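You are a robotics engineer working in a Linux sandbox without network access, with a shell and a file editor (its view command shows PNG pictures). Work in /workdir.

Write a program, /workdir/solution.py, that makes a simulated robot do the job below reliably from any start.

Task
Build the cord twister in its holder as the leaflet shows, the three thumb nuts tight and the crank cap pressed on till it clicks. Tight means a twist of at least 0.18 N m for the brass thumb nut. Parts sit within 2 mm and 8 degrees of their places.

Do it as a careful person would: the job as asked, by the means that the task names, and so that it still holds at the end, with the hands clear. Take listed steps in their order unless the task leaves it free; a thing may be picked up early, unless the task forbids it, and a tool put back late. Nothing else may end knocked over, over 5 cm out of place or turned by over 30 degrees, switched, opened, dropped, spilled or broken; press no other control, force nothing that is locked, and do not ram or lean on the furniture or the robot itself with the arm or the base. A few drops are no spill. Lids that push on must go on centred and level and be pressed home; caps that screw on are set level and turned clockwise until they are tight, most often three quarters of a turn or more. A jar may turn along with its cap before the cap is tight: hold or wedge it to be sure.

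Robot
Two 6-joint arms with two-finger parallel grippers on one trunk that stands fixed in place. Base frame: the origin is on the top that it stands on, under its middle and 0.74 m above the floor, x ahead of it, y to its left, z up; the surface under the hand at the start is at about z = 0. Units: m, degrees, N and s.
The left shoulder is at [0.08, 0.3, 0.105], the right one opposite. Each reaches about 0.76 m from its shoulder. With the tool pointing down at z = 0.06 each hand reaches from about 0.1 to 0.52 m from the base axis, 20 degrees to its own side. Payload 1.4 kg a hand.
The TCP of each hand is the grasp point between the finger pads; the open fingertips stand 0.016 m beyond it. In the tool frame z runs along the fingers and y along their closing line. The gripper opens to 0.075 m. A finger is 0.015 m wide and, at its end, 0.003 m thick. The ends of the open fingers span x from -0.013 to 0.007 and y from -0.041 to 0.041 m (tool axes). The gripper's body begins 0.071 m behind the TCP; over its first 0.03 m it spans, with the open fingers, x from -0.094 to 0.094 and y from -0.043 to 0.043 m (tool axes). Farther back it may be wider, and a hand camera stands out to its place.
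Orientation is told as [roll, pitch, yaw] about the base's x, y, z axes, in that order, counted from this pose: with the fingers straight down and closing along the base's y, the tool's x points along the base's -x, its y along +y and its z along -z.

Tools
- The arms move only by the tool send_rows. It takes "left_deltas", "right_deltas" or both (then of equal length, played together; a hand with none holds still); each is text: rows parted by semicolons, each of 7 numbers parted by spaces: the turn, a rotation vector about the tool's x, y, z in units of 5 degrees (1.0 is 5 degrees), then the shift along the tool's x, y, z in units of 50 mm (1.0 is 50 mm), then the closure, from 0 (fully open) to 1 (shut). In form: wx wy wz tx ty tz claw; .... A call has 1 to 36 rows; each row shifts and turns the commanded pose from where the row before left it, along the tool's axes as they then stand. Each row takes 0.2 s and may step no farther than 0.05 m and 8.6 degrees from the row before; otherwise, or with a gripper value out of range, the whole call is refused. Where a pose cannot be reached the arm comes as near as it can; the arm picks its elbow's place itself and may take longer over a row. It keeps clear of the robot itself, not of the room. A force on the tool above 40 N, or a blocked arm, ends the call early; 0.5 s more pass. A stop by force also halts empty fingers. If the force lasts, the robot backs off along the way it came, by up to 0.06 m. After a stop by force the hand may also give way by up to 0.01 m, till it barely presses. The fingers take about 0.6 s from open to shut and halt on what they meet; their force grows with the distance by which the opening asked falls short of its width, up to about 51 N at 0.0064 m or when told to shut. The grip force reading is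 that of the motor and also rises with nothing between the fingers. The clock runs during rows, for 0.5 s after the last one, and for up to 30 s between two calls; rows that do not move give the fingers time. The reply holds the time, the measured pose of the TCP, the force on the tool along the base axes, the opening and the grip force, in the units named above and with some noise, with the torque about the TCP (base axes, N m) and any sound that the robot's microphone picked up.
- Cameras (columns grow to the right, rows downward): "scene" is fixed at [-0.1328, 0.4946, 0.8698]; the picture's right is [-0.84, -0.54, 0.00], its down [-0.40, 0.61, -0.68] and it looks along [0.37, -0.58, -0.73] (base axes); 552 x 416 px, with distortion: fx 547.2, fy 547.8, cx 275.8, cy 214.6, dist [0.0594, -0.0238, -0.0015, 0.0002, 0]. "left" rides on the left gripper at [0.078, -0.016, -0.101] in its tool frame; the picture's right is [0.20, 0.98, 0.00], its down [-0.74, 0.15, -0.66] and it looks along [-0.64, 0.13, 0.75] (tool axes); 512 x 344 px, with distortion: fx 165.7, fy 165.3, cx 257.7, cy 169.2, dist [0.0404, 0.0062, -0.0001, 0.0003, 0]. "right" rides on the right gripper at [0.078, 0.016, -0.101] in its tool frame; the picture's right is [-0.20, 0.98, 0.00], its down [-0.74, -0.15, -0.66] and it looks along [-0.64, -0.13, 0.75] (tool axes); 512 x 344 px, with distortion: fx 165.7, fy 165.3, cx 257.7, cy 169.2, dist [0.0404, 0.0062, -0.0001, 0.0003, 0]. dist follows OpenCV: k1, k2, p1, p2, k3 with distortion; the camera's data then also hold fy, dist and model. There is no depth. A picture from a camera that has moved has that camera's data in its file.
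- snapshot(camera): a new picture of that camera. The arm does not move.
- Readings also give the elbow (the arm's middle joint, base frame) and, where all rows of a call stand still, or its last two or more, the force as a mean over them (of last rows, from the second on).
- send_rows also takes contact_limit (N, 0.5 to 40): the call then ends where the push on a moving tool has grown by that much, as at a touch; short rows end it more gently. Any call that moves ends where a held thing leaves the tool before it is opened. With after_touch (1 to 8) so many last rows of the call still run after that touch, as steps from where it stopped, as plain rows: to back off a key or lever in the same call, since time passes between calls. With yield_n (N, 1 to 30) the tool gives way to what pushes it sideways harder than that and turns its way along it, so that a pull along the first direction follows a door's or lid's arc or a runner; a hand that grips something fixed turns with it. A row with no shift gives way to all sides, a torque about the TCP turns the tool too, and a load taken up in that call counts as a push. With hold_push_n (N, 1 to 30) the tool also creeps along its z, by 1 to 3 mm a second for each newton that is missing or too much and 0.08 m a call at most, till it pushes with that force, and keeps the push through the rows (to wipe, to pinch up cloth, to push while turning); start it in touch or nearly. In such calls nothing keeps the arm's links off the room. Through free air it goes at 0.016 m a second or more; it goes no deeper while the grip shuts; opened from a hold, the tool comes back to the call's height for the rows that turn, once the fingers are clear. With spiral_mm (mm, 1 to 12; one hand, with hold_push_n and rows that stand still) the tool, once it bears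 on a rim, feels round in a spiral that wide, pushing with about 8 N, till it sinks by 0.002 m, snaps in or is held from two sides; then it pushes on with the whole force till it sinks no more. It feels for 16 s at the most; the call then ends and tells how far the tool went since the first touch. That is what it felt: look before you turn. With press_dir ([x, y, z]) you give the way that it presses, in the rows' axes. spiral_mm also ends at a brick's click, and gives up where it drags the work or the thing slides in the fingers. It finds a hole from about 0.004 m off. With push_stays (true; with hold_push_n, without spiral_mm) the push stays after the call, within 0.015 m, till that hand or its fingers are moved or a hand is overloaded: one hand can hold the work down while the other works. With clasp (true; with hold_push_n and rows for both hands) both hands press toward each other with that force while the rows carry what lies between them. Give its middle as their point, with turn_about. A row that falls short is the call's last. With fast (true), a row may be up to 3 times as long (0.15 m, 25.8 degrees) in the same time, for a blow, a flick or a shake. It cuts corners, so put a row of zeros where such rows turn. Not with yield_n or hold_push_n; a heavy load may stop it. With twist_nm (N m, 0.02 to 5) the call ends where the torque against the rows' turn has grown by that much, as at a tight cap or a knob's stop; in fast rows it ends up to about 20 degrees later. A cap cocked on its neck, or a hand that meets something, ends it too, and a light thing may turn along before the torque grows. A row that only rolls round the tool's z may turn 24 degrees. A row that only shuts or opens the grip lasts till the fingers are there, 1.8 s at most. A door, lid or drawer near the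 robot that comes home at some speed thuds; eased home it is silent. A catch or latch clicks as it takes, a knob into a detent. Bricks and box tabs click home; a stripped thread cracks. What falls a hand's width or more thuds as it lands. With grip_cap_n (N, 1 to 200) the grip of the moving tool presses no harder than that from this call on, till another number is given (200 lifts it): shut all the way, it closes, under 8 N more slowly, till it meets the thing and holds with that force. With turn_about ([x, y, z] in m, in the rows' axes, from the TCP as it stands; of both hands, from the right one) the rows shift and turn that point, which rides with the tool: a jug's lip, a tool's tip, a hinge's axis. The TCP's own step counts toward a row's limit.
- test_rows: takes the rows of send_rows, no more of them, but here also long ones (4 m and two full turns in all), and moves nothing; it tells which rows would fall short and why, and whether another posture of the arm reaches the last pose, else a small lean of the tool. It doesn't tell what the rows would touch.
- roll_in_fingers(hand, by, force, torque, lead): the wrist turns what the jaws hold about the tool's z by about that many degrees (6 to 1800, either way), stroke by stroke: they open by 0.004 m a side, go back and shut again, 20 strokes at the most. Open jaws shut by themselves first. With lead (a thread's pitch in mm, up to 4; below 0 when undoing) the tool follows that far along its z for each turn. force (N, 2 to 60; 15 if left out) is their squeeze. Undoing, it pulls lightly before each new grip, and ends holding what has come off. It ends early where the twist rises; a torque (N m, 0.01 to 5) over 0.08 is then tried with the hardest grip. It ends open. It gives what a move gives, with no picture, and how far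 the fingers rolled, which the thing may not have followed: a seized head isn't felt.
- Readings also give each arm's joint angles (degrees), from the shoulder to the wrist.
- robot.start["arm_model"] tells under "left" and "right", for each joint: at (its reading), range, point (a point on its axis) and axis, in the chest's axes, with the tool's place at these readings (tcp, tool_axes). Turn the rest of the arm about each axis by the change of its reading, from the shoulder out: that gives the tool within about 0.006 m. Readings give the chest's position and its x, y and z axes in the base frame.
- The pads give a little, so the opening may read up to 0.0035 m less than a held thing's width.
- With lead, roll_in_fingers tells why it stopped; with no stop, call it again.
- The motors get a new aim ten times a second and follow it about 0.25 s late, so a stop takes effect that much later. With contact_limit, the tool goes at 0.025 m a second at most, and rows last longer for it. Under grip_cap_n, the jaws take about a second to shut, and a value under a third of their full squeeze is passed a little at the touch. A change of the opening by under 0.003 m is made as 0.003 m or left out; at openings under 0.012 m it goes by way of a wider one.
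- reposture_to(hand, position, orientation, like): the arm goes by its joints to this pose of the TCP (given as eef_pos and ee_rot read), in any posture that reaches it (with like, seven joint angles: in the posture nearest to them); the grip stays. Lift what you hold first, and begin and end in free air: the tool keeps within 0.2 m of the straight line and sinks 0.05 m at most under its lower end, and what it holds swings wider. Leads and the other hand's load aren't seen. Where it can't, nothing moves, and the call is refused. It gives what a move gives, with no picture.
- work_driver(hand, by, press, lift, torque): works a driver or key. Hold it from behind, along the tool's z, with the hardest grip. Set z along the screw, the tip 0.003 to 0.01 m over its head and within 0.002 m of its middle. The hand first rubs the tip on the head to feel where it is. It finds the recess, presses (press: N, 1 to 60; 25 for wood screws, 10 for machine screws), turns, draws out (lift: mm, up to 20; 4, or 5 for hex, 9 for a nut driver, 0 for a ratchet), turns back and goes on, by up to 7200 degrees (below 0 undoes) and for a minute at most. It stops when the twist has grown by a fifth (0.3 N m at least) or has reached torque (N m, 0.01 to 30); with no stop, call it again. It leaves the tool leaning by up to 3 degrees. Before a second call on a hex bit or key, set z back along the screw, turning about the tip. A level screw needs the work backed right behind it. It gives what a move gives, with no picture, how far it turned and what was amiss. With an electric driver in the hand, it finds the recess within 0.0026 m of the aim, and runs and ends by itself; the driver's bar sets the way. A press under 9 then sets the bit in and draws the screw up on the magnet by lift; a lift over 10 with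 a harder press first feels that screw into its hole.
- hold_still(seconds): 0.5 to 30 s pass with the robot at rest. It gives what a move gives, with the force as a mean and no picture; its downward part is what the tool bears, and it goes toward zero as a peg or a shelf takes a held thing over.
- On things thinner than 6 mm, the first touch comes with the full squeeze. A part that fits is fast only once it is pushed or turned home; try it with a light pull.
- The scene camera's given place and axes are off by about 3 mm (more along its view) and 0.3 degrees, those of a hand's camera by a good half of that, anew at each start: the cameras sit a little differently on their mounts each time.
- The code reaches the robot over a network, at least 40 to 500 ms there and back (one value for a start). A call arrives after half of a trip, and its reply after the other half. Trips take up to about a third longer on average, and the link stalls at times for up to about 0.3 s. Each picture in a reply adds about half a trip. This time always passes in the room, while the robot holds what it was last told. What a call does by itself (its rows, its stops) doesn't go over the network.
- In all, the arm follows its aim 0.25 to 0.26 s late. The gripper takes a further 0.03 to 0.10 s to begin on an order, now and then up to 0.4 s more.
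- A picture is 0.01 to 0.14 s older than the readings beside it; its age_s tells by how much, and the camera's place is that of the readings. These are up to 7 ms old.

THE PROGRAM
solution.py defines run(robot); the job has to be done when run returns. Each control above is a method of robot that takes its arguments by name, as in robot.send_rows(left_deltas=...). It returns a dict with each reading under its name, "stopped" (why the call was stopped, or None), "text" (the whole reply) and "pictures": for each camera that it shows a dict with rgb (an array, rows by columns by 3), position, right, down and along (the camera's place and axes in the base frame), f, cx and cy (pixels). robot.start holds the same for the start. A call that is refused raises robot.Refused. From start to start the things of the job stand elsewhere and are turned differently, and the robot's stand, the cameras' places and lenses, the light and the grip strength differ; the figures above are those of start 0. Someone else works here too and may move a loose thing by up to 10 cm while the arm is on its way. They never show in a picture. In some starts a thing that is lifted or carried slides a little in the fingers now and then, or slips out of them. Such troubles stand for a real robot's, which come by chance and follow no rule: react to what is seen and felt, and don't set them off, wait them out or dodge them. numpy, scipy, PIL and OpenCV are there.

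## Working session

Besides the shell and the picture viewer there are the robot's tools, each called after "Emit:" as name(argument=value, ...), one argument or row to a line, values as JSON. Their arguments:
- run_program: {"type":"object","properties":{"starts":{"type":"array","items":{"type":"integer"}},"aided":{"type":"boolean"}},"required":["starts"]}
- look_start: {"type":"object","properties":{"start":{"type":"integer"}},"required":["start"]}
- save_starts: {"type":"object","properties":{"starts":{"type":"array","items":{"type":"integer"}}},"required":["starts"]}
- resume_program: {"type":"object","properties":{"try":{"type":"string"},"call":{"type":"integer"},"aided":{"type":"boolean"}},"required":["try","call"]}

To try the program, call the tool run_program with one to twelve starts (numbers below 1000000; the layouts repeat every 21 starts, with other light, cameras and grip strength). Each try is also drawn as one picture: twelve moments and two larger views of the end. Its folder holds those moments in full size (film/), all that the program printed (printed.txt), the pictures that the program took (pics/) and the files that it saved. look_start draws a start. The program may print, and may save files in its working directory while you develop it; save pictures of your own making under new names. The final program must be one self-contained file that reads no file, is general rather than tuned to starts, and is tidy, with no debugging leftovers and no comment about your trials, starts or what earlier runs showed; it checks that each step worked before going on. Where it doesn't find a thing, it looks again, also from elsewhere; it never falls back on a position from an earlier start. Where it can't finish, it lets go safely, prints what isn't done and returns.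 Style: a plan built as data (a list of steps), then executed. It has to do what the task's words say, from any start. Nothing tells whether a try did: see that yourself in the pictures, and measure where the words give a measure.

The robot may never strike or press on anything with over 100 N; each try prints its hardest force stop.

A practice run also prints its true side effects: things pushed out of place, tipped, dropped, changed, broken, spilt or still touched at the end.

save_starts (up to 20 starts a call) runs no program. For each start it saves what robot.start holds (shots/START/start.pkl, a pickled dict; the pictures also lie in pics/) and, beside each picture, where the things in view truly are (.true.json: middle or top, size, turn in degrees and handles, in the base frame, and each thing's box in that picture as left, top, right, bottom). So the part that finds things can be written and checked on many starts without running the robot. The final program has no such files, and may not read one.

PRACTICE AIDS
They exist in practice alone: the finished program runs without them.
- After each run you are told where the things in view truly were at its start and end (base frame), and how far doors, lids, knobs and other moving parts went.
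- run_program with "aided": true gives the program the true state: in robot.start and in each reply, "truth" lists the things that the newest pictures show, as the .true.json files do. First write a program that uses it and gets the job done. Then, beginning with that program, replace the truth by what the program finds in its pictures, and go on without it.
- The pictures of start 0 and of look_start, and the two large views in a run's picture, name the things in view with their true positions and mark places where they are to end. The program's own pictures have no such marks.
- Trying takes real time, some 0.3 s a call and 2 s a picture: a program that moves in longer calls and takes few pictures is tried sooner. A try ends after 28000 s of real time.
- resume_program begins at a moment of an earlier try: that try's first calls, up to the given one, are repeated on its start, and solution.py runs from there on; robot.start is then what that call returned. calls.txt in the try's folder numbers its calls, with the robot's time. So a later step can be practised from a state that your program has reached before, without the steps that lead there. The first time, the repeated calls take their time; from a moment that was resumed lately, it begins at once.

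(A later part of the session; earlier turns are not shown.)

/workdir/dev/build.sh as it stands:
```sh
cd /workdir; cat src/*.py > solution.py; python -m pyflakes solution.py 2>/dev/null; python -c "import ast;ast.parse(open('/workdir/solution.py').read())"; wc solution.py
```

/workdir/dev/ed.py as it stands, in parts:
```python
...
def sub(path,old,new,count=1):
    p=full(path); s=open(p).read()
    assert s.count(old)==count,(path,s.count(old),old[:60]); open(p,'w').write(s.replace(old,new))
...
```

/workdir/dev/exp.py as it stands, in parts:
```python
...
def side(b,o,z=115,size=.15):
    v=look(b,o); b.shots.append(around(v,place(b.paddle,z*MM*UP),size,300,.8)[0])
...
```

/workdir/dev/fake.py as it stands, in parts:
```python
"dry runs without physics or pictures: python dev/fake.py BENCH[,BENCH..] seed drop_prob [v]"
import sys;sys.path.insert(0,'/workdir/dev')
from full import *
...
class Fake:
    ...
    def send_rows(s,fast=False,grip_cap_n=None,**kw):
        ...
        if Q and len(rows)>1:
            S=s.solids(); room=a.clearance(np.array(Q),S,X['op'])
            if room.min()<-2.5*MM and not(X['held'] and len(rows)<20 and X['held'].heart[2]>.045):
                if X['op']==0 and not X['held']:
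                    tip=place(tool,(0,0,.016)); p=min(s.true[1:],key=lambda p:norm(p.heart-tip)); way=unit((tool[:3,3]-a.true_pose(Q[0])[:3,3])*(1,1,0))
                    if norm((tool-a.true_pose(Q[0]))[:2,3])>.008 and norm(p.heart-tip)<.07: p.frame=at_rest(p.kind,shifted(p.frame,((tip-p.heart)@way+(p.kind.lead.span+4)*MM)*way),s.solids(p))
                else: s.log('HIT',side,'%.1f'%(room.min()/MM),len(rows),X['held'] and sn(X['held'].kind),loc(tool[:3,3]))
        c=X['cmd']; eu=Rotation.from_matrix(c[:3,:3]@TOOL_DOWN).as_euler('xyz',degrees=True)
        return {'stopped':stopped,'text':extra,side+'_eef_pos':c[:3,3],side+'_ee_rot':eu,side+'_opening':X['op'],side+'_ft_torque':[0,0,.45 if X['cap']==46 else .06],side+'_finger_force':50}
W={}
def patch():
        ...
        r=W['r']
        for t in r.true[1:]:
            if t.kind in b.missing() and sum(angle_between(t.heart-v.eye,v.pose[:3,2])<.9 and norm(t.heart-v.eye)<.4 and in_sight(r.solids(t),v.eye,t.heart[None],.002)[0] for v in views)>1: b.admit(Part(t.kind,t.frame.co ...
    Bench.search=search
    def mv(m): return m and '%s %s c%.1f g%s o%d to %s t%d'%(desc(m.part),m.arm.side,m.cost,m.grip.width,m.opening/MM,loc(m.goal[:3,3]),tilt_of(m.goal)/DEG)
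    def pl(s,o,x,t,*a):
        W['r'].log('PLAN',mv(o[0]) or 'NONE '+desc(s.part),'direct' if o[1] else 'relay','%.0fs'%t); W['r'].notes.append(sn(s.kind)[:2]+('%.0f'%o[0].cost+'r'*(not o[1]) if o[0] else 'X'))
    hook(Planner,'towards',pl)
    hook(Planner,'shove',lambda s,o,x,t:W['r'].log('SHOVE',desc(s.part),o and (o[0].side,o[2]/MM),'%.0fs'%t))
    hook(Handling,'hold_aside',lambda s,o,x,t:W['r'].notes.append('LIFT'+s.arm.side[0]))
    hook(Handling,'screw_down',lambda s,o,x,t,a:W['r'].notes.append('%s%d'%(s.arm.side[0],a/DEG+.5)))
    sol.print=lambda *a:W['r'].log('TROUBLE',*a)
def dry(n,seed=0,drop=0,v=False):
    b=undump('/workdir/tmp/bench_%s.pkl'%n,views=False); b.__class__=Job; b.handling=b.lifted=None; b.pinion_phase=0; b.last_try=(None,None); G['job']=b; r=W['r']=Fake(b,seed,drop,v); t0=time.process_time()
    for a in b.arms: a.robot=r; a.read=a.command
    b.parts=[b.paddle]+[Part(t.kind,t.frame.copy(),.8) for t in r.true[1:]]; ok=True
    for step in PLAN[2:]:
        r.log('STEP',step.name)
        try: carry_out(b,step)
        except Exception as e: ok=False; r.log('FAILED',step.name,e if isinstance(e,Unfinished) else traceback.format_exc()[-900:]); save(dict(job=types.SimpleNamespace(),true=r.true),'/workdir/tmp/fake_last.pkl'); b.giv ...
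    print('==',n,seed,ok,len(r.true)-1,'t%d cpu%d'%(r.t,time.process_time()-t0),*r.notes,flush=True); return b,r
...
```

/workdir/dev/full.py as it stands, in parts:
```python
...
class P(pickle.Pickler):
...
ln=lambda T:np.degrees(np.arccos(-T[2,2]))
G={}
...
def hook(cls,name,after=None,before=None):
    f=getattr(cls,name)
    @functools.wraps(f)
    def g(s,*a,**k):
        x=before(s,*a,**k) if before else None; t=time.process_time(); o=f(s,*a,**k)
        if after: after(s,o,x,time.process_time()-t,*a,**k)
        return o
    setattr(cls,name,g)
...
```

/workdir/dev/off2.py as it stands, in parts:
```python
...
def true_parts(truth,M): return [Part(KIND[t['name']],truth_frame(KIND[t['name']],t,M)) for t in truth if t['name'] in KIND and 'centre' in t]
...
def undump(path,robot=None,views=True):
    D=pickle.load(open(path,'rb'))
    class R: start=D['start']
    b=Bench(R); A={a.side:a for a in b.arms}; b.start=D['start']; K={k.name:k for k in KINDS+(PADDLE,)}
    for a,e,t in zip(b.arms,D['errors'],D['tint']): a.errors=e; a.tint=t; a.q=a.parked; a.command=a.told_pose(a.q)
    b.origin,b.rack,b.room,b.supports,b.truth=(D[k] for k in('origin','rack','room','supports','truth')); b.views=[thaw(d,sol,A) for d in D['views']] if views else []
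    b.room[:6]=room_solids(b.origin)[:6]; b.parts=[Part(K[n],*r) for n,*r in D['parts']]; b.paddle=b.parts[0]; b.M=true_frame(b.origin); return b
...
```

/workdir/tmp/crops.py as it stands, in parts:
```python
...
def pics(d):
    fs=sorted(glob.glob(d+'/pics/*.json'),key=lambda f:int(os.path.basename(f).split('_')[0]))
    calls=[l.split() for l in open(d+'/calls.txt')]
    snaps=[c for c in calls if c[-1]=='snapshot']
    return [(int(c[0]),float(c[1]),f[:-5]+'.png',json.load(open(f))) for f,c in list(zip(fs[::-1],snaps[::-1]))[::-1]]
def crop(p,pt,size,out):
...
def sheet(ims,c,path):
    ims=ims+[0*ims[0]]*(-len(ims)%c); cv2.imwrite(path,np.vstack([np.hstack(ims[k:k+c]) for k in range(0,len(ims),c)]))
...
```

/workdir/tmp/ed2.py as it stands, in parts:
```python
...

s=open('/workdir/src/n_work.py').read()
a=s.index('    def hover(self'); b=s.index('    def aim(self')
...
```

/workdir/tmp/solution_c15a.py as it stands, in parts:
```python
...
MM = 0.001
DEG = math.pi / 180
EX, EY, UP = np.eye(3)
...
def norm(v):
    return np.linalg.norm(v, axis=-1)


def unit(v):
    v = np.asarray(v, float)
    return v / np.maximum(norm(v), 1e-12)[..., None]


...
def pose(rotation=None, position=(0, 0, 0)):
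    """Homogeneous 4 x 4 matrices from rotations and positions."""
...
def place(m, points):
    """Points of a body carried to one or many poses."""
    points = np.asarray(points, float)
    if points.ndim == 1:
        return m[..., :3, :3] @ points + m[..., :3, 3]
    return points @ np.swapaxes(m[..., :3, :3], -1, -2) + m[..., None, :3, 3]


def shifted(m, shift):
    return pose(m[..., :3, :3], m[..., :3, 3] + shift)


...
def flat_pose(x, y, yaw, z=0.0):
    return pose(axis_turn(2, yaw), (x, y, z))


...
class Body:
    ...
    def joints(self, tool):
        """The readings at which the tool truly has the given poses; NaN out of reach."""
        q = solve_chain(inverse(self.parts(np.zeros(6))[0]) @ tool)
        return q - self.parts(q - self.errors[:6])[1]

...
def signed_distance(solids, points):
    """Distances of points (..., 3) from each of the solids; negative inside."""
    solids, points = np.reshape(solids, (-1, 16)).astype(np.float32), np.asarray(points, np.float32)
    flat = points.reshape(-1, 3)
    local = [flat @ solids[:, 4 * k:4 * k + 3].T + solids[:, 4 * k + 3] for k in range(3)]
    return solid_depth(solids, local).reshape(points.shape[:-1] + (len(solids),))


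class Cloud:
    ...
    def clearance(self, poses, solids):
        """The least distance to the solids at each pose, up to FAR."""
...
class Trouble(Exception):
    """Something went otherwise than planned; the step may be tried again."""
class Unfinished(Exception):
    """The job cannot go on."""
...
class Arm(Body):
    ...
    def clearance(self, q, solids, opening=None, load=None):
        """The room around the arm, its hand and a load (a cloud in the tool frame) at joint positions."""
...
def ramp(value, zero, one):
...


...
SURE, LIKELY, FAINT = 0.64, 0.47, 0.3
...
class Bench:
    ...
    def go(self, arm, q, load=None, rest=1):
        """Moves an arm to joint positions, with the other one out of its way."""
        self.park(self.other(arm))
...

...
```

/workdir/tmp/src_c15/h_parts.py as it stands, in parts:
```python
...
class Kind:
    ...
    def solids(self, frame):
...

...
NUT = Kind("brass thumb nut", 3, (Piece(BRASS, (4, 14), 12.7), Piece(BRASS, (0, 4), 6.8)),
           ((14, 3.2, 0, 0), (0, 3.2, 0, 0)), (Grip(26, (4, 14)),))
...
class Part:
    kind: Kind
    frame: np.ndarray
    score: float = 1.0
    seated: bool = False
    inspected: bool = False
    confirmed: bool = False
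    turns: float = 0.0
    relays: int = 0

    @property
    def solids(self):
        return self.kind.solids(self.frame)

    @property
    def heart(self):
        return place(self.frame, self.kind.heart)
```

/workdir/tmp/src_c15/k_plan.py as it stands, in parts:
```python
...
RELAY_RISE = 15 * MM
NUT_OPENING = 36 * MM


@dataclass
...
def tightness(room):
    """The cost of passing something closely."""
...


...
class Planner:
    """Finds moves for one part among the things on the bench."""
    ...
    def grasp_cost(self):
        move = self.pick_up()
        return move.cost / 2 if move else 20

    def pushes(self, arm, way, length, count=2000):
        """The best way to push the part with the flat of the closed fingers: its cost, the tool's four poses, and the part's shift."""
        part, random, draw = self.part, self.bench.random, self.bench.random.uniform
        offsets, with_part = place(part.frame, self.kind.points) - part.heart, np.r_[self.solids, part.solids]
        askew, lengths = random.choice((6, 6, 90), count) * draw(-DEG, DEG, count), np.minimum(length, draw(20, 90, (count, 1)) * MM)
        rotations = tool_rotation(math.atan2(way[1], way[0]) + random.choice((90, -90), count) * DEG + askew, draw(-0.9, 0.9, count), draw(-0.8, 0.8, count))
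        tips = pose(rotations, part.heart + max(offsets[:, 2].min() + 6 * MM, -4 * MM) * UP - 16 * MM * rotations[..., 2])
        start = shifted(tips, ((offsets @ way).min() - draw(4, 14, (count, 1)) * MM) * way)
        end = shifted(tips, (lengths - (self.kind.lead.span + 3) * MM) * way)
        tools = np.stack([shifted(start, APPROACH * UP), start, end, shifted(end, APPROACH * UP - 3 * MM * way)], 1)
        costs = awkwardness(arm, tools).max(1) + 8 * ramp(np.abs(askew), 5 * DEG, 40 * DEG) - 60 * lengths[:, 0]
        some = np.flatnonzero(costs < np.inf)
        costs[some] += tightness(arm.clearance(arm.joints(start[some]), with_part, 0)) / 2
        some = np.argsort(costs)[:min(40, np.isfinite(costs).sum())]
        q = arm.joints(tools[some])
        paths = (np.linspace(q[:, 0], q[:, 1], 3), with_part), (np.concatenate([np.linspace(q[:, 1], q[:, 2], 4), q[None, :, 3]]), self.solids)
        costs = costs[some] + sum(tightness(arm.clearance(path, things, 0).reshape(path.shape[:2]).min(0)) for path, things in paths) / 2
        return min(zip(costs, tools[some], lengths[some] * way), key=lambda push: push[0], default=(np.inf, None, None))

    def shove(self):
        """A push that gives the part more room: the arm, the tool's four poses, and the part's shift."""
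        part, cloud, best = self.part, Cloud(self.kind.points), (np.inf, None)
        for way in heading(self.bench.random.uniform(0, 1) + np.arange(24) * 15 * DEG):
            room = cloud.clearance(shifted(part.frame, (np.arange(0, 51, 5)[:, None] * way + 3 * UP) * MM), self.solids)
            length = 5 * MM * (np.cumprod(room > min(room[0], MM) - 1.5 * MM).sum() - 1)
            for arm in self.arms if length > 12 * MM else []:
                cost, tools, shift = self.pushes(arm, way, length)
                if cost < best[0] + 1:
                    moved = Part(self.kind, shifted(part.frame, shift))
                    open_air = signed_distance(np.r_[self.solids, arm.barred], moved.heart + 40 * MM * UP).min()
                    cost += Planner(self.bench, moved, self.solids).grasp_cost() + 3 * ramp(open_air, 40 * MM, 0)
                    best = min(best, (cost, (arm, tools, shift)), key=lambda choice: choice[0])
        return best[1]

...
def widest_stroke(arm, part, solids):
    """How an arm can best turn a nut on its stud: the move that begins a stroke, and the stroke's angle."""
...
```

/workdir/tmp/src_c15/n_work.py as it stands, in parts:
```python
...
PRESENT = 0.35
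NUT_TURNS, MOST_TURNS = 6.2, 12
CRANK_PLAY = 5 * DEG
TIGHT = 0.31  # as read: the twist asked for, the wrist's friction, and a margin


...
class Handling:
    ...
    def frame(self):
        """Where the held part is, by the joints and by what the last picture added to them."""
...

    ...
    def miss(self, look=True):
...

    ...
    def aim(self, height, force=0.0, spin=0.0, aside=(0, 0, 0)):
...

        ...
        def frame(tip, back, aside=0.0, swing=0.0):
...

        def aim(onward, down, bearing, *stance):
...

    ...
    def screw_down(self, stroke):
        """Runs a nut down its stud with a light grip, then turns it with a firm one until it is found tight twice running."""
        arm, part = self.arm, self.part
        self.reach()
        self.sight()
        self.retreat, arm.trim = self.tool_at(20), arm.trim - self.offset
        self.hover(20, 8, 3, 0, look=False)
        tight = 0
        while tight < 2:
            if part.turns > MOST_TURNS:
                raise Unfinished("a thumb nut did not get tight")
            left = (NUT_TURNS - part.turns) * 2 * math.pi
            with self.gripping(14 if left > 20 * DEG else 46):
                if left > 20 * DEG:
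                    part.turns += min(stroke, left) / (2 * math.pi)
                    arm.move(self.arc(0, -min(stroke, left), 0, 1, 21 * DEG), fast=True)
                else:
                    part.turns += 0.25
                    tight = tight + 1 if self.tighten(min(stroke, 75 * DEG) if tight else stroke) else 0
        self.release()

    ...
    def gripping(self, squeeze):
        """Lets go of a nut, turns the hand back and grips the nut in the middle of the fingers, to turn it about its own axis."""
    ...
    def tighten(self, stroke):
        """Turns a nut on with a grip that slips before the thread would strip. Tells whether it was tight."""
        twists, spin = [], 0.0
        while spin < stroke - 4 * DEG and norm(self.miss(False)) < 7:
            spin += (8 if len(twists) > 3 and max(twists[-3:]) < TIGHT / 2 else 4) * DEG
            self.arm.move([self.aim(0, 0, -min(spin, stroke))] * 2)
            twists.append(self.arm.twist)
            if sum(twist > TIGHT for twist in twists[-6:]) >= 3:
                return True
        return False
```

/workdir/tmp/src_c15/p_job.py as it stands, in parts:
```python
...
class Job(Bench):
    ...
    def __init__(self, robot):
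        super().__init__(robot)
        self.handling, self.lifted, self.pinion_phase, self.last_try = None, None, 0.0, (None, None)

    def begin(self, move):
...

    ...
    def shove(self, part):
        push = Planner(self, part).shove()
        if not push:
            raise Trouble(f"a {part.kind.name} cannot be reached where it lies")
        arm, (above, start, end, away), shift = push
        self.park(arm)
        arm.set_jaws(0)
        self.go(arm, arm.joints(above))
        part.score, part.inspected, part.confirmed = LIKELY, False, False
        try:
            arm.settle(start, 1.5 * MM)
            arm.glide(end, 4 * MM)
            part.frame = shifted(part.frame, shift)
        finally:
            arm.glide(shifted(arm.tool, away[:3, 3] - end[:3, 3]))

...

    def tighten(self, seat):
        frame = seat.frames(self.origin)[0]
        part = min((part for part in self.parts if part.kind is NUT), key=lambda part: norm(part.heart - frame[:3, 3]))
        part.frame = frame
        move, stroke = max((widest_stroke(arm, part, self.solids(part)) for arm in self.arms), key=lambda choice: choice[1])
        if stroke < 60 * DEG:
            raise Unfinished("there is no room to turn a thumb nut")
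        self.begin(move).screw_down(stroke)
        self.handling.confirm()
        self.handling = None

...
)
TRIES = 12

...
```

View /workdir/tmp/a.png

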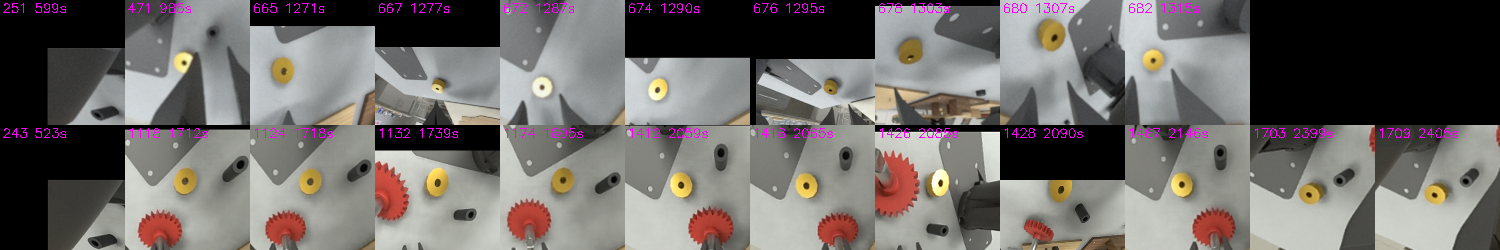

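```bash
cd /workdir; python3 - <<'EOF'
import sys; sys.path.insert(0,'dev')
from ed import sub
sub('src/h_parts.py','''    turns: float = 0.0
''','''    turns: float = 0.0
    slips: int = 0
''')
sub('src/k_plan.py','''NUT_OPENING = 36 * MM
''','''NUT_OPENING = 36 * MM
NO_GRASP = 20
''')
sub('src/k_plan.py','return move.cost / 2 if move else 20','return move.cost / 2 if move else NO_GRASP')
sub('src/k_plan.py','def pushes(self, arm, way, length, count=2000):','def pushes(self, arm, way, length, count=3000):')
sub('src/k_plan.py','''        tips = pose(rotations, part.heart + max(offsets[:, 2].min() + 6 * MM, -4 * MM) * UP - 16 * MM * rotations[..., 2])
''','''        asides = random.choice((0, 0, -4, 4), (count, 1)) * MM * unit(rotations[..., 0] * (1, 1, 0))
        tips = pose(rotations, part.heart + asides + max(offsets[:, 2].min() + 6 * MM, -4 * MM) * UP - 16 * MM * rotations[..., 2])
''')
sub('src/k_plan.py','''8 * ramp(np.abs(askew), 5 * DEG, 40 * DEG) - 60 * lengths[:, 0]
        some = np.flatnonzero(costs < np.inf)
        costs[some] += tightness(arm.clearance(arm.joints(start[some]), with_part, 0)) / 2
''','''8 * ramp(np.abs(askew), 5 * DEG, 40 * DEG) + 400 * norm(asides) - 60 * lengths[:, 0]
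        some = np.flatnonzero(costs < np.inf)
        costs[some] += tightness(arm.clearance(arm.joints(start[some]), with_part, 0)) / 2
''')
sub('src/k_plan.py','''    def shove(self):
        """A push that gives the part more room: the arm, the tool's four poses, and the part's shift."""''','''    def shove(self, any_will_do):
        """A push that gives the part more room: the arm, the tool's four poses, and the part's shift."""''')
sub('src/k_plan.py','''                    open_air = signed_distance(np.r_[self.solids, arm.barred], moved.heart + 40 * MM * UP).min()
                    cost += Planner(self.bench, moved, self.solids).grasp_cost() + 3 * ramp(open_air, 40 * MM, 0)
                    best = min(best, (cost, (arm, tools, shift)), key=lambda choice: choice[0])
''','''                    air, open_air = signed_distance(np.r_[self.solids, arm.barred], np.array([part.heart, moved.heart]) + 40 * MM * UP).min(1)
                    grasp = Planner(self.bench, moved, self.solids).grasp_cost()
                    if any_will_do or grasp < NO_GRASP or open_air > air + 5 * MM:
                        best = min(best, (cost + grasp + 3 * ramp(open_air, 40 * MM, 0), (arm, tools, shift)), key=lambda choice: choice[0])
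''')
sub('src/p_job.py','''        self.handling, self.lifted, self.pinion_phase, self.last_try = None, None, 0.0, (None, None)
''','''        self.handling, self.lifted, self.last_try = None, None, (None, None)
        self.pinion_phase, self.vain_searches = 0.0, 0
''')
sub('src/p_job.py','''        push = Planner(self, part).shove()
        if not push:
''','''        """Pushes a part to where it has more room. If no such push is found, the part is left to be looked at anew."""
        push = Planner(self, part).shove(self.vain_searches > 3)
        self.vain_searches = 0 if push else self.vain_searches + 1
        part.score, part.inspected, part.confirmed = LIKELY, False, False
        if not push:
''')
sub('src/p_job.py','''        self.go(arm, arm.joints(above))
        part.score, part.inspected, part.confirmed = LIKELY, False, False
''','''        self.go(arm, arm.joints(above))
''')
sub('src/p_job.py','''        move, stroke = max((widest_stroke(arm, part, self.solids(part)) for arm in self.arms), key=lambda choice: choice[1])
        if stroke < 60 * DEG:
            raise Unfinished("there is no room to turn a thumb nut")
''','''        choices = sorted((widest_stroke(arm, part, self.solids(part)) for arm in self.arms), key=lambda choice: -choice[1])
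        choices = [(move, stroke) for move, stroke in choices if stroke > 59 * DEG]
        if not choices:
            raise Unfinished("there is no room to turn a thumb nut")
        move, stroke = choices[part.slips // SLIPS_PER_HAND % len(choices)]
''')
sub('src/n_work.py','''NUT_TURNS, MOST_TURNS = 6.2, 12
''','''NUT_TURNS, MOST_TURNS, SLIPS_PER_HAND = 6.2, 14, 6
''')
sub('src/n_work.py','''TIGHT = 0.31  # as read: the twist asked for, the wrist's friction, and a margin
''','''TIGHT, WELL_TIGHT = 0.26, 0.31  # as read: the twist asked for plus the wrist's friction, and that with a margin
''')
sub('src/n_work.py','''        tight = 0
        while tight < 2:
            if part.turns > MOST_TURNS:
                raise Unfinished("a thumb nut did not get tight")
''','''        tight, hand_changes = 0, part.slips // SLIPS_PER_HAND
        while tight < 2:
            if part.turns > MOST_TURNS:
                raise Unfinished("a thumb nut did not get tight")
            if part.slips // SLIPS_PER_HAND > hand_changes:
                raise Trouble("the fingers keep slipping on a thumb nut")
''')
sub('src/n_work.py','''with self.gripping(14 if left > 20 * DEG else 46):''','''with self.gripping(14 if left > 20 * DEG else 51 if part.slips else 46):''')
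sub('src/n_work.py','''        """Turns a nut on with a grip that slips before the thread would strip. Tells whether it was tight."""
        twists, spin = [], 0.0
        while spin < stroke - 4 * DEG and norm(self.miss(False)) < 7:
            spin += (8 if len(twists) > 3 and max(twists[-3:]) < TIGHT / 2 else 4) * DEG
            self.arm.move([self.aim(0, 0, -min(spin, stroke))] * 2)
            twists.append(self.arm.twist)
            if sum(twist > TIGHT for twist in twists[-6:]) >= 3:
                return True
        return False
''','''        """Turns a nut on with a grip that slips before the thread would strip. Tells whether it was tight.

        A weak grip slips early, so the margin that is asked for shrinks with each stroke in which the fingers slip.
        """
        twists, spin, wanted = [], 0.0, max(WELL_TIGHT - 0.0125 * self.part.slips, TIGHT)
        while spin < stroke - 4 * DEG and norm(self.miss(False)) < 7:
            spin += (8 if len(twists) > 3 and max(twists[-3:]) < WELL_TIGHT / 2 else 4) * DEG
            self.arm.move([self.aim(0, 0, -min(spin, stroke))] * 2)
            twists.append(self.arm.twist)
            if sum(twist > wanted for twist in twists[-6:]) >= 3:
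                return True
        self.part.slips += bool(spin < stroke - 4 * DEG or max(twists) > 0.9 * TIGHT)
        return False
''')
sub('dev/fake.py',"[0,0,.45 if X['cap']==46 else .06]","[0,0,(G.get('twist',lambda side:.45)(side)) if 40<X['cap']<60 else .06]")
sub('dev/fake.py',"b.pinion_phase=0;","b.pinion_phase=0; b.vain_searches=0;")
sub('dev/fake.py',"hook(Planner,'shove',lambda s,o,x,t:","hook(Planner,'shove',lambda s,o,x,t,*a:")
EOF
cat > tmp/t161.py <<'EOF'
import sys;sys.path.insert(0,'/workdir/dev')
from full import *
b=undump('/workdir/tmp/bench_36.pkl',views=False); b.__class__=Job
for a in b.arms: a.q=a.parked
T=true_parts(b.truth,b.M); nut=[p for p in T if p.kind is NUT and p.heart[0]<.13][0]
b.parts=[b.paddle,nut]; F0=nut.frame.copy()
for x,y in eval(sys.argv[1]):
    nut.frame=shifted(F0,np.array([x,y,0])*MM-place(F0,NUT.heart)*(1,1,0)); P=Planner(b,nut)
    t=time.time(); s=P.shove(False); print(x,y,'shove',s and (s[2]/MM,(place(s[1][1],(0,0,.016))-nut.heart)/MM,round(ln(s[1][1]))),'%.0fs'%(time.time()-t),flush=True)
EOF
(python3 tmp/t161.py "[(118,-366),(114,-360),(112,-360),(110,-365),(110,-358),(118,-345)]" > tmp/o1.txt 2>&1 &)
cat > tmp/t162.py <<'EOF'
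import sys;sys.path.insert(0,'/workdir/dev')
from fake import *
patch()
rng=np.random.default_rng(0)
G['twist']=lambda side:rng.normal(eval(sys.argv[2])[side=='left'],.02)
hook(Handling,'tighten',lambda s,o,x,t,*a:W['r'].notes.append(s.arm.side[0]+'FT'[o]))
dry(sys.argv[1],0,0,False)
EOF
python3 tmp/t162.py 36 "(.235,.275)"; cat tmp/o1.txt
```

```text
 460   697 SHOVE nut[-230 -211    8] t0 s0.80 ('right', array([ 15.4, -47.6,   0. ])) 11s
 801  1159 TROUBLE thumb nut 1 tight: the fingers keep slipping on a thumb nut
1069  1473 TROUBLE thumb nut 1 tight: the fingers keep slipping on a thumb nut
1353  1802 TROUBLE thumb nut 1 tight: the fingers keep slipping on a thumb nut
1648  2147 TROUBLE thumb nut 1 tight: the fingers keep slipping on a thumb nut
1853  2386 FAILED thumb nut 1 tight a thumb nut did not get tight
== 36 0 False 16 t2392 cpu84 LIFTr nu4r bu1 bu1 bu2 pi-0r pi2 pi-0r pi1 pi2 dr0 sp0 sp-0 sp-0 co-0 nu-0 nuX nu-0 nuX nu-0 rF rF rF rF rF rF rF rF rF rF rF rT rF rF rF rF rF rT rF rF rF rF rF rF rF rT rF rF rF rF rT rF
118 -366 shove (array([  5.7, -49.7,   0. ]), array([-3. , 25.9, -1.8]), 33) 10s
114 -360 shove (array([ -1.2, -31.8,   0. ]), array([ 4.9, 26.4, -1.8]), 40) 8s
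112 -360 shove None 6s
110 -365 shove (array([  1.6, -30. ,   0. ]), array([ 2.5, 25.7, -1.8]), 40) 7s
110 -358 shove None 9s
118 -345 shove None 7s
```

View /workdir/runs/052_start185/film.png

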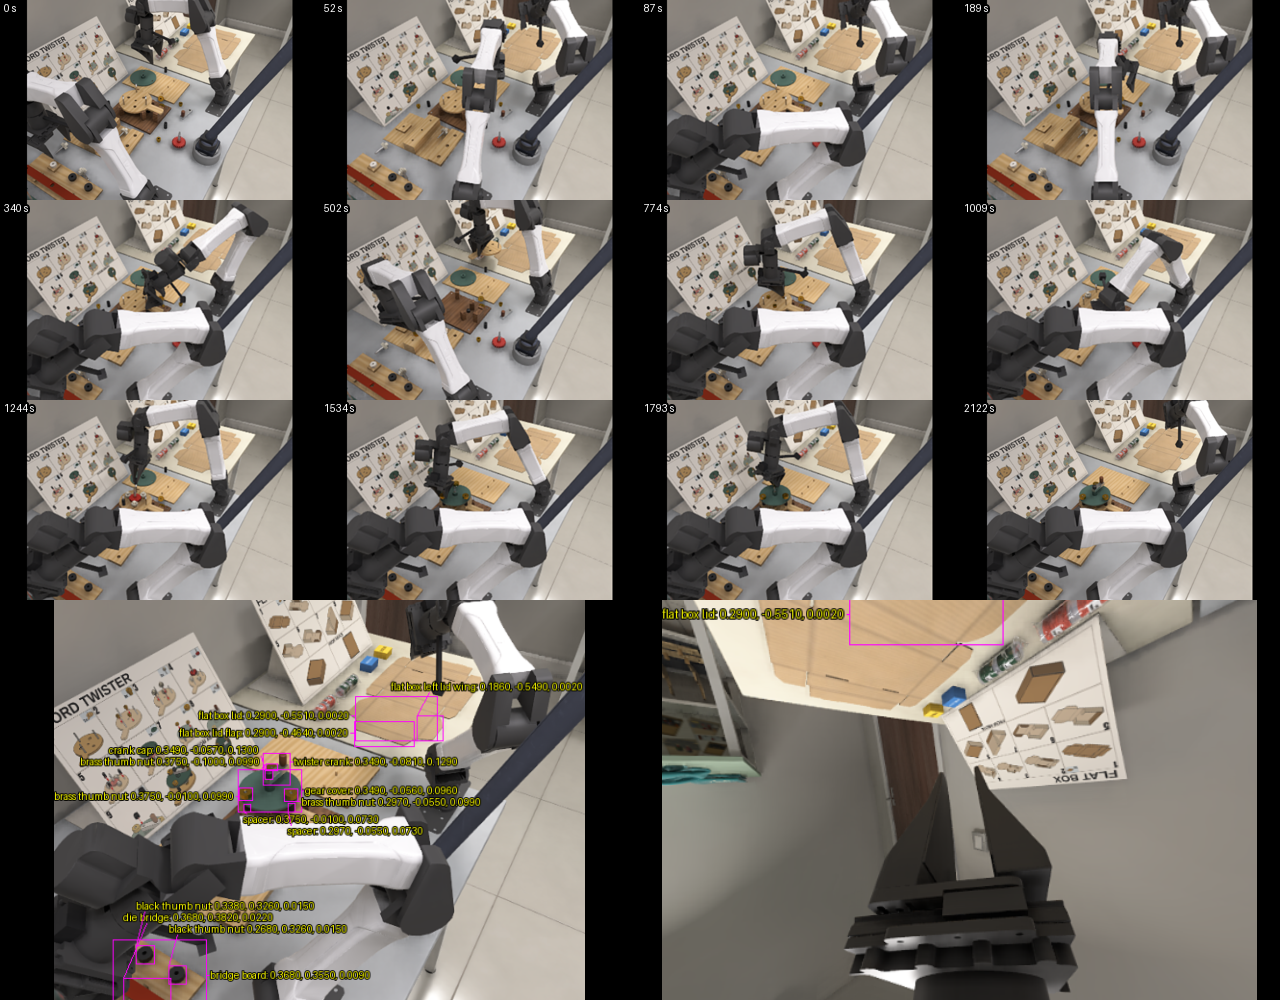

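```bash
cd /workdir; (python3 tmp/t162.py 14 "(.235,.28)" > tmp/o1.txt 2>&1 &); sed -n '60,230p' runs/052_start181/calls.txt | awk '{printf "%s:%s%s ", $1,$2,($4=="snapshot"?"S":"")}'; echo; python3 - <<'EOF'
import sys; sys.path.insert(0,'tmp')
from crops import *
for p in pics('runs/052_start181'):
    if 130<p[1]<600: print(p[0],p[1],p[2].split('_')[-1][0],np.round(np.array(p[3]['position'])*1000).astype(int),end=' | ')
EOF
python3 tmp/t162.py 33 "(.28,.28)"; cat tmp/o1.txt
```

```text
60:112.6S 61:118.4 62:118.5S 63:121.8 64:127.0 65:127.1S 66:133.5 67:133.5S 68:137.4 69:137.5S 70:143.0 71:143.1S 72:151.1 73:151.1S 74:185.3 75:185.4S 76:191.8 77:191.9S 78:197.6 79:199.8 80:199.8S 81:204.1 82:204.1S 83:209.9 84:210.0S 85:215.9 86:215.9S 87:219.9 88:220.0S 89:227.5 90:227.5S 91:234.1 92:234.2S 93:239.1 94:239.1S 95:243.6 96:243.7S 97:247.4 98:247.4S 99:252.7 100:252.8S 101:257.3 102:257.4S 103:266.6 104:266.6S 105:272.3 106:272.4S 107:282.1 108:282.1S 109:287.9 110:287.9S 111:292.5 112:292.6S 113:298.1 114:298.2S 115:303.4 116:303.5S 117:307.9 118:307.9S 119:310.3 120:310.4S 121:313.1 122:313.1S 123:322.7 124:322.7S 125:328.4 126:328.4S 127:332.9 128:333.0S 129:340.6 130:340.7S 131:368.3 132:373.2 133:373.3S 134:374.6 135:375.8 136:376.6 137:377.3 138:378.3 139:379.7 140:382.9 141:388.2 142:388.3S 143:395.6 144:395.7S 145:401.5 146:401.6S 147:403.4 148:403.5S 149:413.4 150:413.5S 151:417.7 152:417.8S 153:423.9 154:424.0S 155:432.1 156:432.9 157:433.0S 158:439.8 159:439.9S 160:448.0 161:448.1S 162:453.6 163:453.7S 164:457.2 165:457.3S 166:462.2 167:462.3S 168:464.4 169:464.5S 170:472.0 171:472.0S 172:473.9 173:474.0S 174:505.2 175:507.6 176:507.7S 177:508.8 178:509.7 179:510.5 180:525.8 181:525.9S 182:533.2 183:533.3S 184:542.1 185:542.2S 186:548.5 187:548.6S 188:567.9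 189:568.0S 190:569.3 191:570.4 192:571.2 193:572.0 194:572.8 195:573.7 196:575.1 197:581.1 198:581.2S 199:582.5 200:583.7 201:584.5 202:585.4 203:587.0 204:587.1S 205:594.7 206:595.7 207:596.5 208:597.3 209:598.2 210:598.3S 211:599.6 212:600.7 213:601.5 214:602.5 215:604.0 216:609.2 217:609.2S 218:610.7 219:612.1 220:612.9 221:614.2 222:615.8 223:615.8S 224:617.1 225:623.9 226:627.1 227:627.2S 228:631.7 229:631.8S 230:636.8 
67 133.5 l [356  -5 137] | 69 137.5 l [225 -51 138] | 71 143.1 l [426 -24 181] | 73 151.1 l [ 245 -149  124] | 75 185.4 l [437 -73 162] | 77 191.9 l [434  78 112] | 80 199.8 r [ 208 -308  110] | 82 204.1 r [ 138 -389   87] | 84 210.0 r [ 254 -183  143] | 86 215.9 r [ 216 -296   77] | 88 220.0 r [ 310 -343  110] | 90 227.5 r [ 350 -150  148] | 92 234.2 r [ 448 -110  180] | 94 239.1 r [ 384 -240   98] | 96 243.7 r [ 365 -187  178] | 98 247.4 r [ 413 -299  112] | 100 252.8 r [ 180 -168  163] | 102 257.4 r [ 87 -23 157] | 104 266.6 r [  29 -152  104] | 106 272.4 r [ 283 -108  152] | 108 282.1 r [ 251 -138  176] | 110 287.9 r [164   6 130] | 112 292.6 r [ 99 -81 123] | 114 298.2 r [293 -10 205] | 116 303.5 r [ 292 -154  228] | 118 307.9 r [ 273 -309  198] | 120 310.4 r [ 178 -217  204] | 122 313.1 r [ 208 -106  179] | 124 322.7 r [ 246 -150  109] | 126 328.4 r [ 210 -278  107] | 128 333.0 r [ 310 -333   82] | 130 340.7 r [ 373 -201  170] | 133 373.3 r [169 -91 190] | 142 388.3 l [303 -88 184] | 144 395.7 l [394  32 142] | 146 401.6 l [209 -88 143] | 148 403.5 l [ 270 -186  164] | 150 413.5 l [223 -82 149] | 152 417.8 l [274  35 114] | 154 424.0 l [364  11  92] | 157 433.0 l [ 243 -131  121] | 159 439.9 l [ 210 -179  143] | 161 448.1 l [ 381 -143  126] | 163 453.7 l [266 -48 106] | 165 457.3 l [ 246 -125  124] | 167 462.3 l [ 259 -152  228] | 169 464.5 l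 [ 175 -211  201] | 171 472.0 l [ 368 -113  212] | 173 474.0 l [288 -68 192] | 176 507.7 l [286 -82 112] | 181 525.9 l [ 235 -166  114] | 183 533.3 l [ 361 -125   91] | 185 542.2 l [ 201 -167   65] | 187 548.6 l [ 353 -182  195] | 189 568.0 l [ 172 -105  165] | 198 581.2 l [282 132 174] | 204 587.1 l [286 130 199] | 210 598.3 l [461   7  73] |  208   353 SHOVE pinion[ 55 241  18] t90 s0.80 ('right', array([ 6. , 33.6,  0. ])) 11s
== 33 0 True 16 t1570 cpu89 LIFTr nu1r bu1 bu1 bu3 piX pi4 piX pi3r piX pi1 piX pi1r pi0 dr0 sp-0 sp3 sp-0 co-0 nu-0 nu-0 nu-0 rF rT rT r150 rF rT rF rT rT r210 rF rF rT rT r210 cr1r cr0 ca0
 664   949 TROUBLE thumb nut 1 tight: the fingers keep slipping on a thumb nut
1055  1461 TROUBLE thumb nut 2 tight: the fingers keep slipping on a thumb nut
1400  1858 TROUBLE thumb nut 2 tight: the fingers keep slipping on a thumb nut
1740  2253 TROUBLE thumb nut 2 tight: the fingers keep slipping on a thumb nut
2039  2603 TROUBLE thumb nut 2 tight: the fingers keep slipping on a thumb nut
2114  2695 FAILED thumb nut 2 tight a thumb nut did not get tight
== 14 0 False 16 t2702 cpu59 bu4 bu1 bu2 pi-0r pi2 pi-0r pi1 pi4 dr0 sp-0 sp0 sp-0 co1 nu-0 nu-0 nu-0 rF rF rF rF rF rF lT lT l120 rF rF rF rF rF rT rF rF rF rF rT rF rF rF rF rF rF rT rF rF rF rF rT rF rT rF rT rF rF rF rF rT
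```

View /workdir/runs/052_start181/film.png

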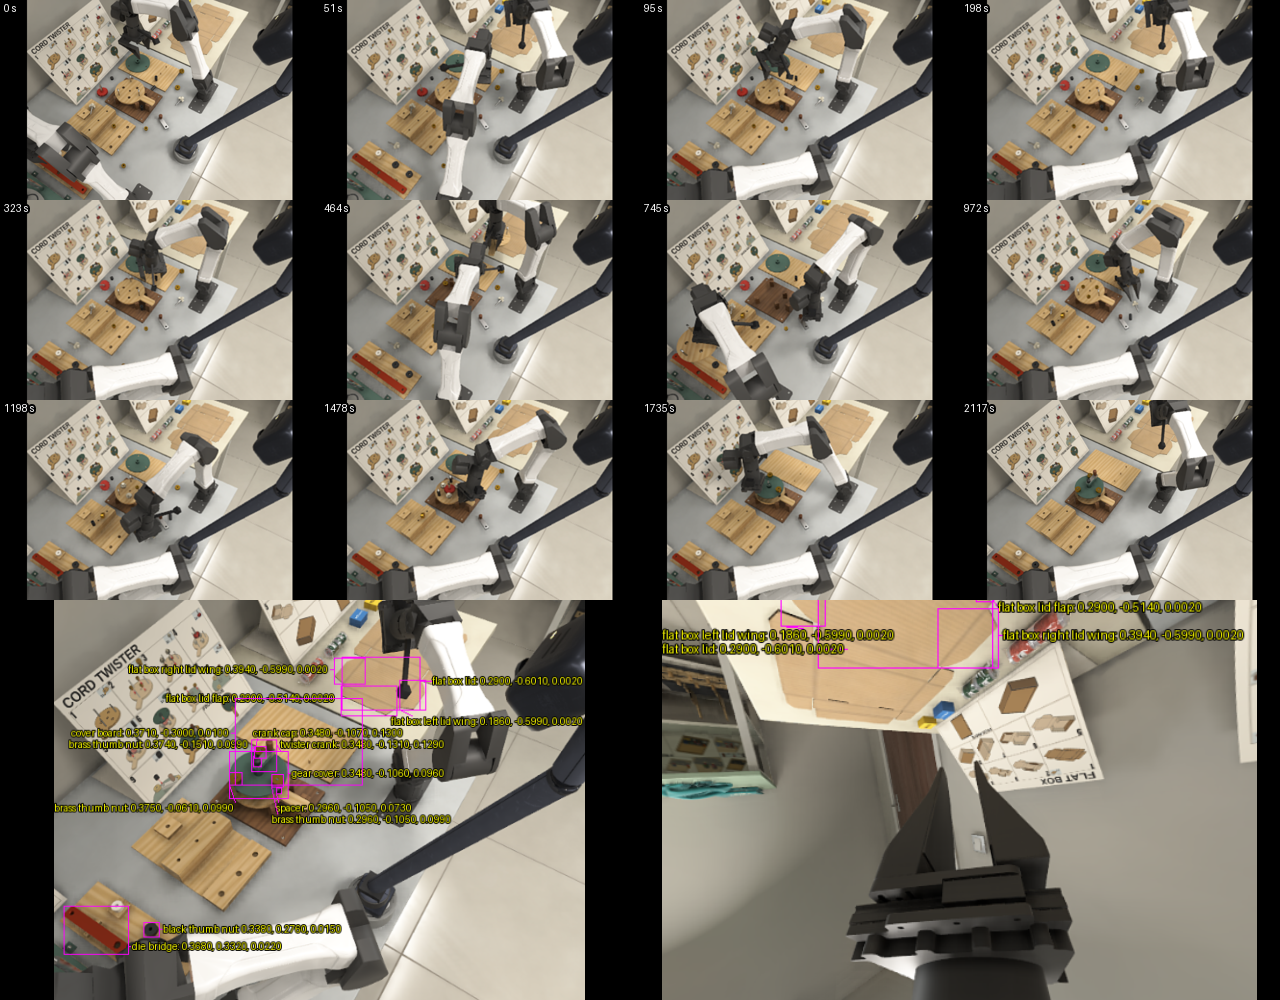

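```bash
cd /workdir; python3 - <<'EOF'
import sys; sys.path.insert(0,'dev')
from ed import sub
sub('src/n_work.py','NUT_TURNS, MOST_TURNS, SLIPS_PER_HAND = 6.2, 14, 6','NUT_TURNS, MOST_TURNS, SLIPS_PER_HOLD = 6.2, 14, 6')
sub('src/n_work.py','''until it is found tight twice running."""''','''until it has twice been found tight."""''')
sub('src/n_work.py','tight, hand_changes = 0, part.slips // SLIPS_PER_HAND','tight, holds = 0, part.slips // SLIPS_PER_HOLD')
sub('src/n_work.py','if part.slips // SLIPS_PER_HAND > hand_changes:','if part.slips // SLIPS_PER_HOLD > holds:')
sub('src/n_work.py','''                    part.turns += 0.25
                    tight = tight + 1 if self.tighten(min(stroke, 75 * DEG) if tight else stroke) else 0
''','''                    felt = self.tighten(min(stroke, 75 * DEG) if tight else stroke)
                    part.turns, part.slips = part.turns + 0.25, part.slips + (felt == "slipping")
                    tight = 0 if felt == "free" else tight + (felt == "tight")
''')
sub('src/n_work.py','''Tells whether it was tight.

''','''Tells how it felt: tight, slipping or free.

''')
sub('src/n_work.py','''                return True
        self.part.slips += bool(spin < stroke - 4 * DEG or max(twists) > 0.9 * TIGHT)
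        return False
''','''                return "tight"
        return "slipping" if spin < stroke - 4 * DEG or max(twists) > 0.9 * TIGHT else "free"
''')
sub('src/p_job.py','''        move, stroke = choices[part.slips // SLIPS_PER_HAND % len(choices)]
        self.begin(move).screw_down(stroke)
''','''        holds = part.slips // SLIPS_PER_HOLD
        move, stroke = choices[holds % len(choices)]
        skipped = min(holds * 40 * DEG, stroke - 60 * DEG)
        start = move.start @ flat_pose(0, 0, -skipped)
        self.begin(replace(move, start=start, goal=start)).screw_down(stroke - skipped)
''')
sub('src/p_job.py','''    def tighten(self, seat):
''','''    def tighten(self, seat):
        """Screws a nut tight; where the fingers have kept slipping, with the other hand or from another side."""
''')
sub('src/p_job.py','TRIES = 12','TRIES = 16')
sub('tmp/t162.py',"'FT'[o]","o[0].upper()")
EOF
(python3 tmp/t162.py 14 "(.24,.24)" > tmp/o1.txt 2>&1 &); python3 tmp/t162.py 36 "(.25,.28)"; cat tmp/o1.txt; diff -r tmp/src_c15 src
```

```text
 460   697 SHOVE nut[-230 -211    8] t0 s0.80 ('right', array([ 15.4, -47.6,   0. ])) 13s
== 36 0 True 16 t1917 cpu91 LIFTr nu4r bu1 bu1 bu2 pi-0r pi2 pi-0r pi1 pi2 dr0 sp0 sp-0 sp-0 co-0 nu-0 nuX nu-0 nuX nu-0 rS rS rS rT rS rT r180 rS rS rS rS rT rT r210 rS rS rS rS rT rT r210 cr0 ca0
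 659   945 TROUBLE thumb nut 1 tight: the fingers keep slipping on a thumb nut
 789  1102 TROUBLE thumb nut 1 tight: the fingers keep slipping on a thumb nut
 888  1225 TROUBLE thumb nut 1 tight: the fingers keep slipping on a thumb nut
1256  1713 TROUBLE thumb nut 2 tight: the fingers keep slipping on a thumb nut
1391  1872 TROUBLE thumb nut 2 tight: the fingers keep slipping on a thumb nut
== 14 0 True 16 t2629 cpu62 bu4 bu1 bu2 pi-0r pi2 pi-0r pi1 pi4 dr0 sp-0 sp0 sp-0 co1 nu-0 nu-0 nu-0 rS rS rS rS rT rS rS lS lS lS lS lS lS rS rS rS rS rS rS lS lT lS lT l60 rS rS rS rS rT rS rS rT rS rS rS rS rS rS rS rS rS rT rS rS rT r130 rS rS rS rS rT rS rT r210 cr0 ca1
diff -r tmp/src_c15/h_parts.py src/h_parts.py
149a150
>     slips: int = 0
diff -r tmp/src_c15/k_plan.py src/k_plan.py
9a10
> NO_GRASP = 20
194c195
<         return move.cost / 2 if move else 20
---
>         return move.cost / 2 if move else NO_GRASP
196c197
<     def pushes(self, arm, way, length, count=2000):
---
>     def pushes(self, arm, way, length, count=3000):
202c203,204
<         tips = pose(rotations, part.heart + max(offsets[:, 2].min() + 6 * MM, -4 * MM) * UP - 16 * MM * rotations[..., 2])
---
>         asides = random.choice((0, 0, -4, 4), (count, 1)) * MM * unit(rotations[..., 0] * (1, 1, 0))
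>         tips = pose(rotations, part.heart + asides + max(offsets[:, 2].min() + 6 * MM, -4 * MM) * UP - 16 * MM * rotations[..., 2])
206c208
<         costs = awkwardness(arm, tools).max(1) + 8 * ramp(np.abs(askew), 5 * DEG, 40 * DEG) - 60 * lengths[:, 0]
---
>         costs = awkwardness(arm, tools).max(1) + 8 * ramp(np.abs(askew), 5 * DEG, 40 * DEG) + 400 * norm(asides) - 60 * lengths[:, 0]
215c217
<     def shove(self):
---
>     def shove(self, any_will_do):
225,227c227,230
<                     open_air = signed_distance(np.r_[self.solids, arm.barred], moved.heart + 40 * MM * UP).min()
<                     cost += Planner(self.bench, moved, self.solids).grasp_cost() + 3 * ramp(open_air, 40 * MM, 0)
<                     best = min(best, (cost, (arm, tools, shift)), key=lambda choice: choice[0])
---
>                     air, open_air = signed_distance(np.r_[self.solids, arm.barred], np.array([part.heart, moved.heart]) + 40 * MM * UP).min(1)
>                     grasp = Planner(self.bench, moved, self.solids).grasp_cost()
>                     if any_will_do or grasp < NO_GRASP or open_air > air + 5 * MM:
>                         best = min(best, (cost + grasp + 3 * ramp(open_air, 40 * MM, 0), (arm, tools, shift)), key=lambda choice: choice[0])
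diff -r tmp/src_c15/n_work.py src/n_work.py
6c6
< NUT_TURNS, MOST_TURNS = 6.2, 12
---
> NUT_TURNS, MOST_TURNS, SLIPS_PER_HOLD = 6.2, 14, 6
8c8
< TIGHT = 0.31  # as read: the twist asked for, the wrist's friction, and a margin
---
> TIGHT, WELL_TIGHT = 0.26, 0.31  # as read: the twist asked for plus the wrist's friction, and that with a margin
386c386
<         """Runs a nut down its stud with a light grip, then turns it with a firm one until it is found tight twice running."""
---
>         """Runs a nut down its stud with a light grip, then turns it with a firm one until it has twice been found tight."""
392c392
<         tight = 0
---
>         tight, holds = 0, part.slips // SLIPS_PER_HOLD
395a396,397
>             if part.slips // SLIPS_PER_HOLD > holds:
>                 raise Trouble("the fingers keep slipping on a thumb nut")
397c399
<             with self.gripping(14 if left > 20 * DEG else 46):
---
>             with self.gripping(14 if left > 20 * DEG else 51 if part.slips else 46):
402,403c404,406
<                     part.turns += 0.25
<                     tight = tight + 1 if self.tighten(min(stroke, 75 * DEG) if tight else stroke) else 0
---
>                     felt = self.tighten(min(stroke, 75 * DEG) if tight else stroke)
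>                     part.turns, part.slips = part.turns + 0.25, part.slips + (felt == "slipping")
>                     tight = 0 if felt == "free" else tight + (felt == "tight")
425,426c428,432
<         """Turns a nut on with a grip that slips before the thread would strip. Tells whether it was tight."""
<         twists, spin = [], 0.0
---
>         """Turns a nut on with a grip that slips before the thread would strip. Tells how it felt: tight, slipping or free.
> 
>         A weak grip slips early, so the margin that is asked for shrinks with each stroke in which the fingers slip.
>         """
>         twists, spin, wanted = [], 0.0, max(WELL_TIGHT - 0.0125 * self.part.slips, TIGHT)
428c434
<             spin += (8 if len(twists) > 3 and max(twists[-3:]) < TIGHT / 2 else 4) * DEG
---
>             spin += (8 if len(twists) > 3 and max(twists[-3:]) < WELL_TIGHT / 2 else 4) * DEG
431,433c437,439
<             if sum(twist > TIGHT for twist in twists[-6:]) >= 3:
<                 return True
<         return False
---
>             if sum(twist > wanted for twist in twists[-6:]) >= 3:
>                 return "tight"
>         return "slipping" if spin < stroke - 4 * DEG or max(twists) > 0.9 * TIGHT else "free"
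diff -r tmp/src_c15/p_job.py src/p_job.py
40c40,41
<         self.handling, self.lifted, self.pinion_phase, self.last_try = None, None, 0.0, (None, None)
---
>         self.handling, self.lifted, self.last_try = None, None, (None, None)
>         self.pinion_phase, self.vain_searches = 0.0, 0
188c189,192
<         push = Planner(self, part).shove()
---
>         """Pushes a part to where it has more room. If no such push is found, the part is left to be looked at anew."""
>         push = Planner(self, part).shove(self.vain_searches > 3)
>         self.vain_searches = 0 if push else self.vain_searches + 1
>         part.score, part.inspected, part.confirmed = LIKELY, False, False
195d198
<         part.score, part.inspected, part.confirmed = LIKELY, False, False
334a338
>         """Screws a nut tight; where the fingers have kept slipping, with the other hand or from another side."""
338,339c342,344
<         move, stroke = max((widest_stroke(arm, part, self.solids(part)) for arm in self.arms), key=lambda choice: choice[1])
<         if stroke < 60 * DEG:
---
>         choices = sorted((widest_stroke(arm, part, self.solids(part)) for arm in self.arms), key=lambda choice: -choice[1])
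>         choices = [(move, stroke) for move, stroke in choices if stroke > 59 * DEG]
>         if not choices:
341c346,350
<         self.begin(move).screw_down(stroke)
---
>         holds = part.slips // SLIPS_PER_HOLD
>         move, stroke = choices[holds % len(choices)]
>         skipped = min(holds * 40 * DEG, stroke - 60 * DEG)
>         start = move.start @ flat_pose(0, 0, -skipped)
>         self.begin(replace(move, start=start, goal=start)).screw_down(stroke - skipped)
399c408
< TRIES = 12
---
> TRIES = 16
```

```bash
cd /workdir; sh dev/build.sh; cp solution.py tmp/solution_c15b.py; cat > tmp/inner.py <<'EOF'
import sys; sys.path.insert(0,'tmp')
from crops import *
rows=[]
for d,y in eval(sys.argv[1]):
    pt=(.348,y,.07); P=[p for p in pics('runs/'+d) if p[1]>700 and np.linalg.norm(np.array(pt)-p[3]['position'])<.27]
    C=[(p,crop(p,pt,.16,250)) for p in P]; C=[(p,c) for p,c in C if c is not None]
    def share(c,f):
        b,g,r=c[50:200,50:200].astype(int).transpose(2,0,1); return f(r,g,b).mean()
    red=[k for k,(p,c) in enumerate(C) if share(c,lambda r,g,b:(r>1.7*g)&(r>1.7*b)&(r>90))>.035 and share(c,lambda r,g,b:(g>r+8))<.03]
    ims=[C[k][1] for k in red[-9:][::3]]
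    ims+=[np.zeros((250,250,3),np.uint8)]*(3-len(ims)); cv2.putText(ims[0],d[-3:],(2,245),0,.6,(0,255,255),2); rows+=ims
sheet(rows,6,'tmp/a.png')
EOF
python3 tmp/inner.py "[('052_start%d'%n,y) for n,y in ((177,-.055),(178,-.156),(180,-.106),(181,-.106),(184,-.154),(185,-.056),(186,-.056),(187,-.155),(188,-.056),(189,-.156))]"
```

```text
  2841  17887 146260 solution.py
```

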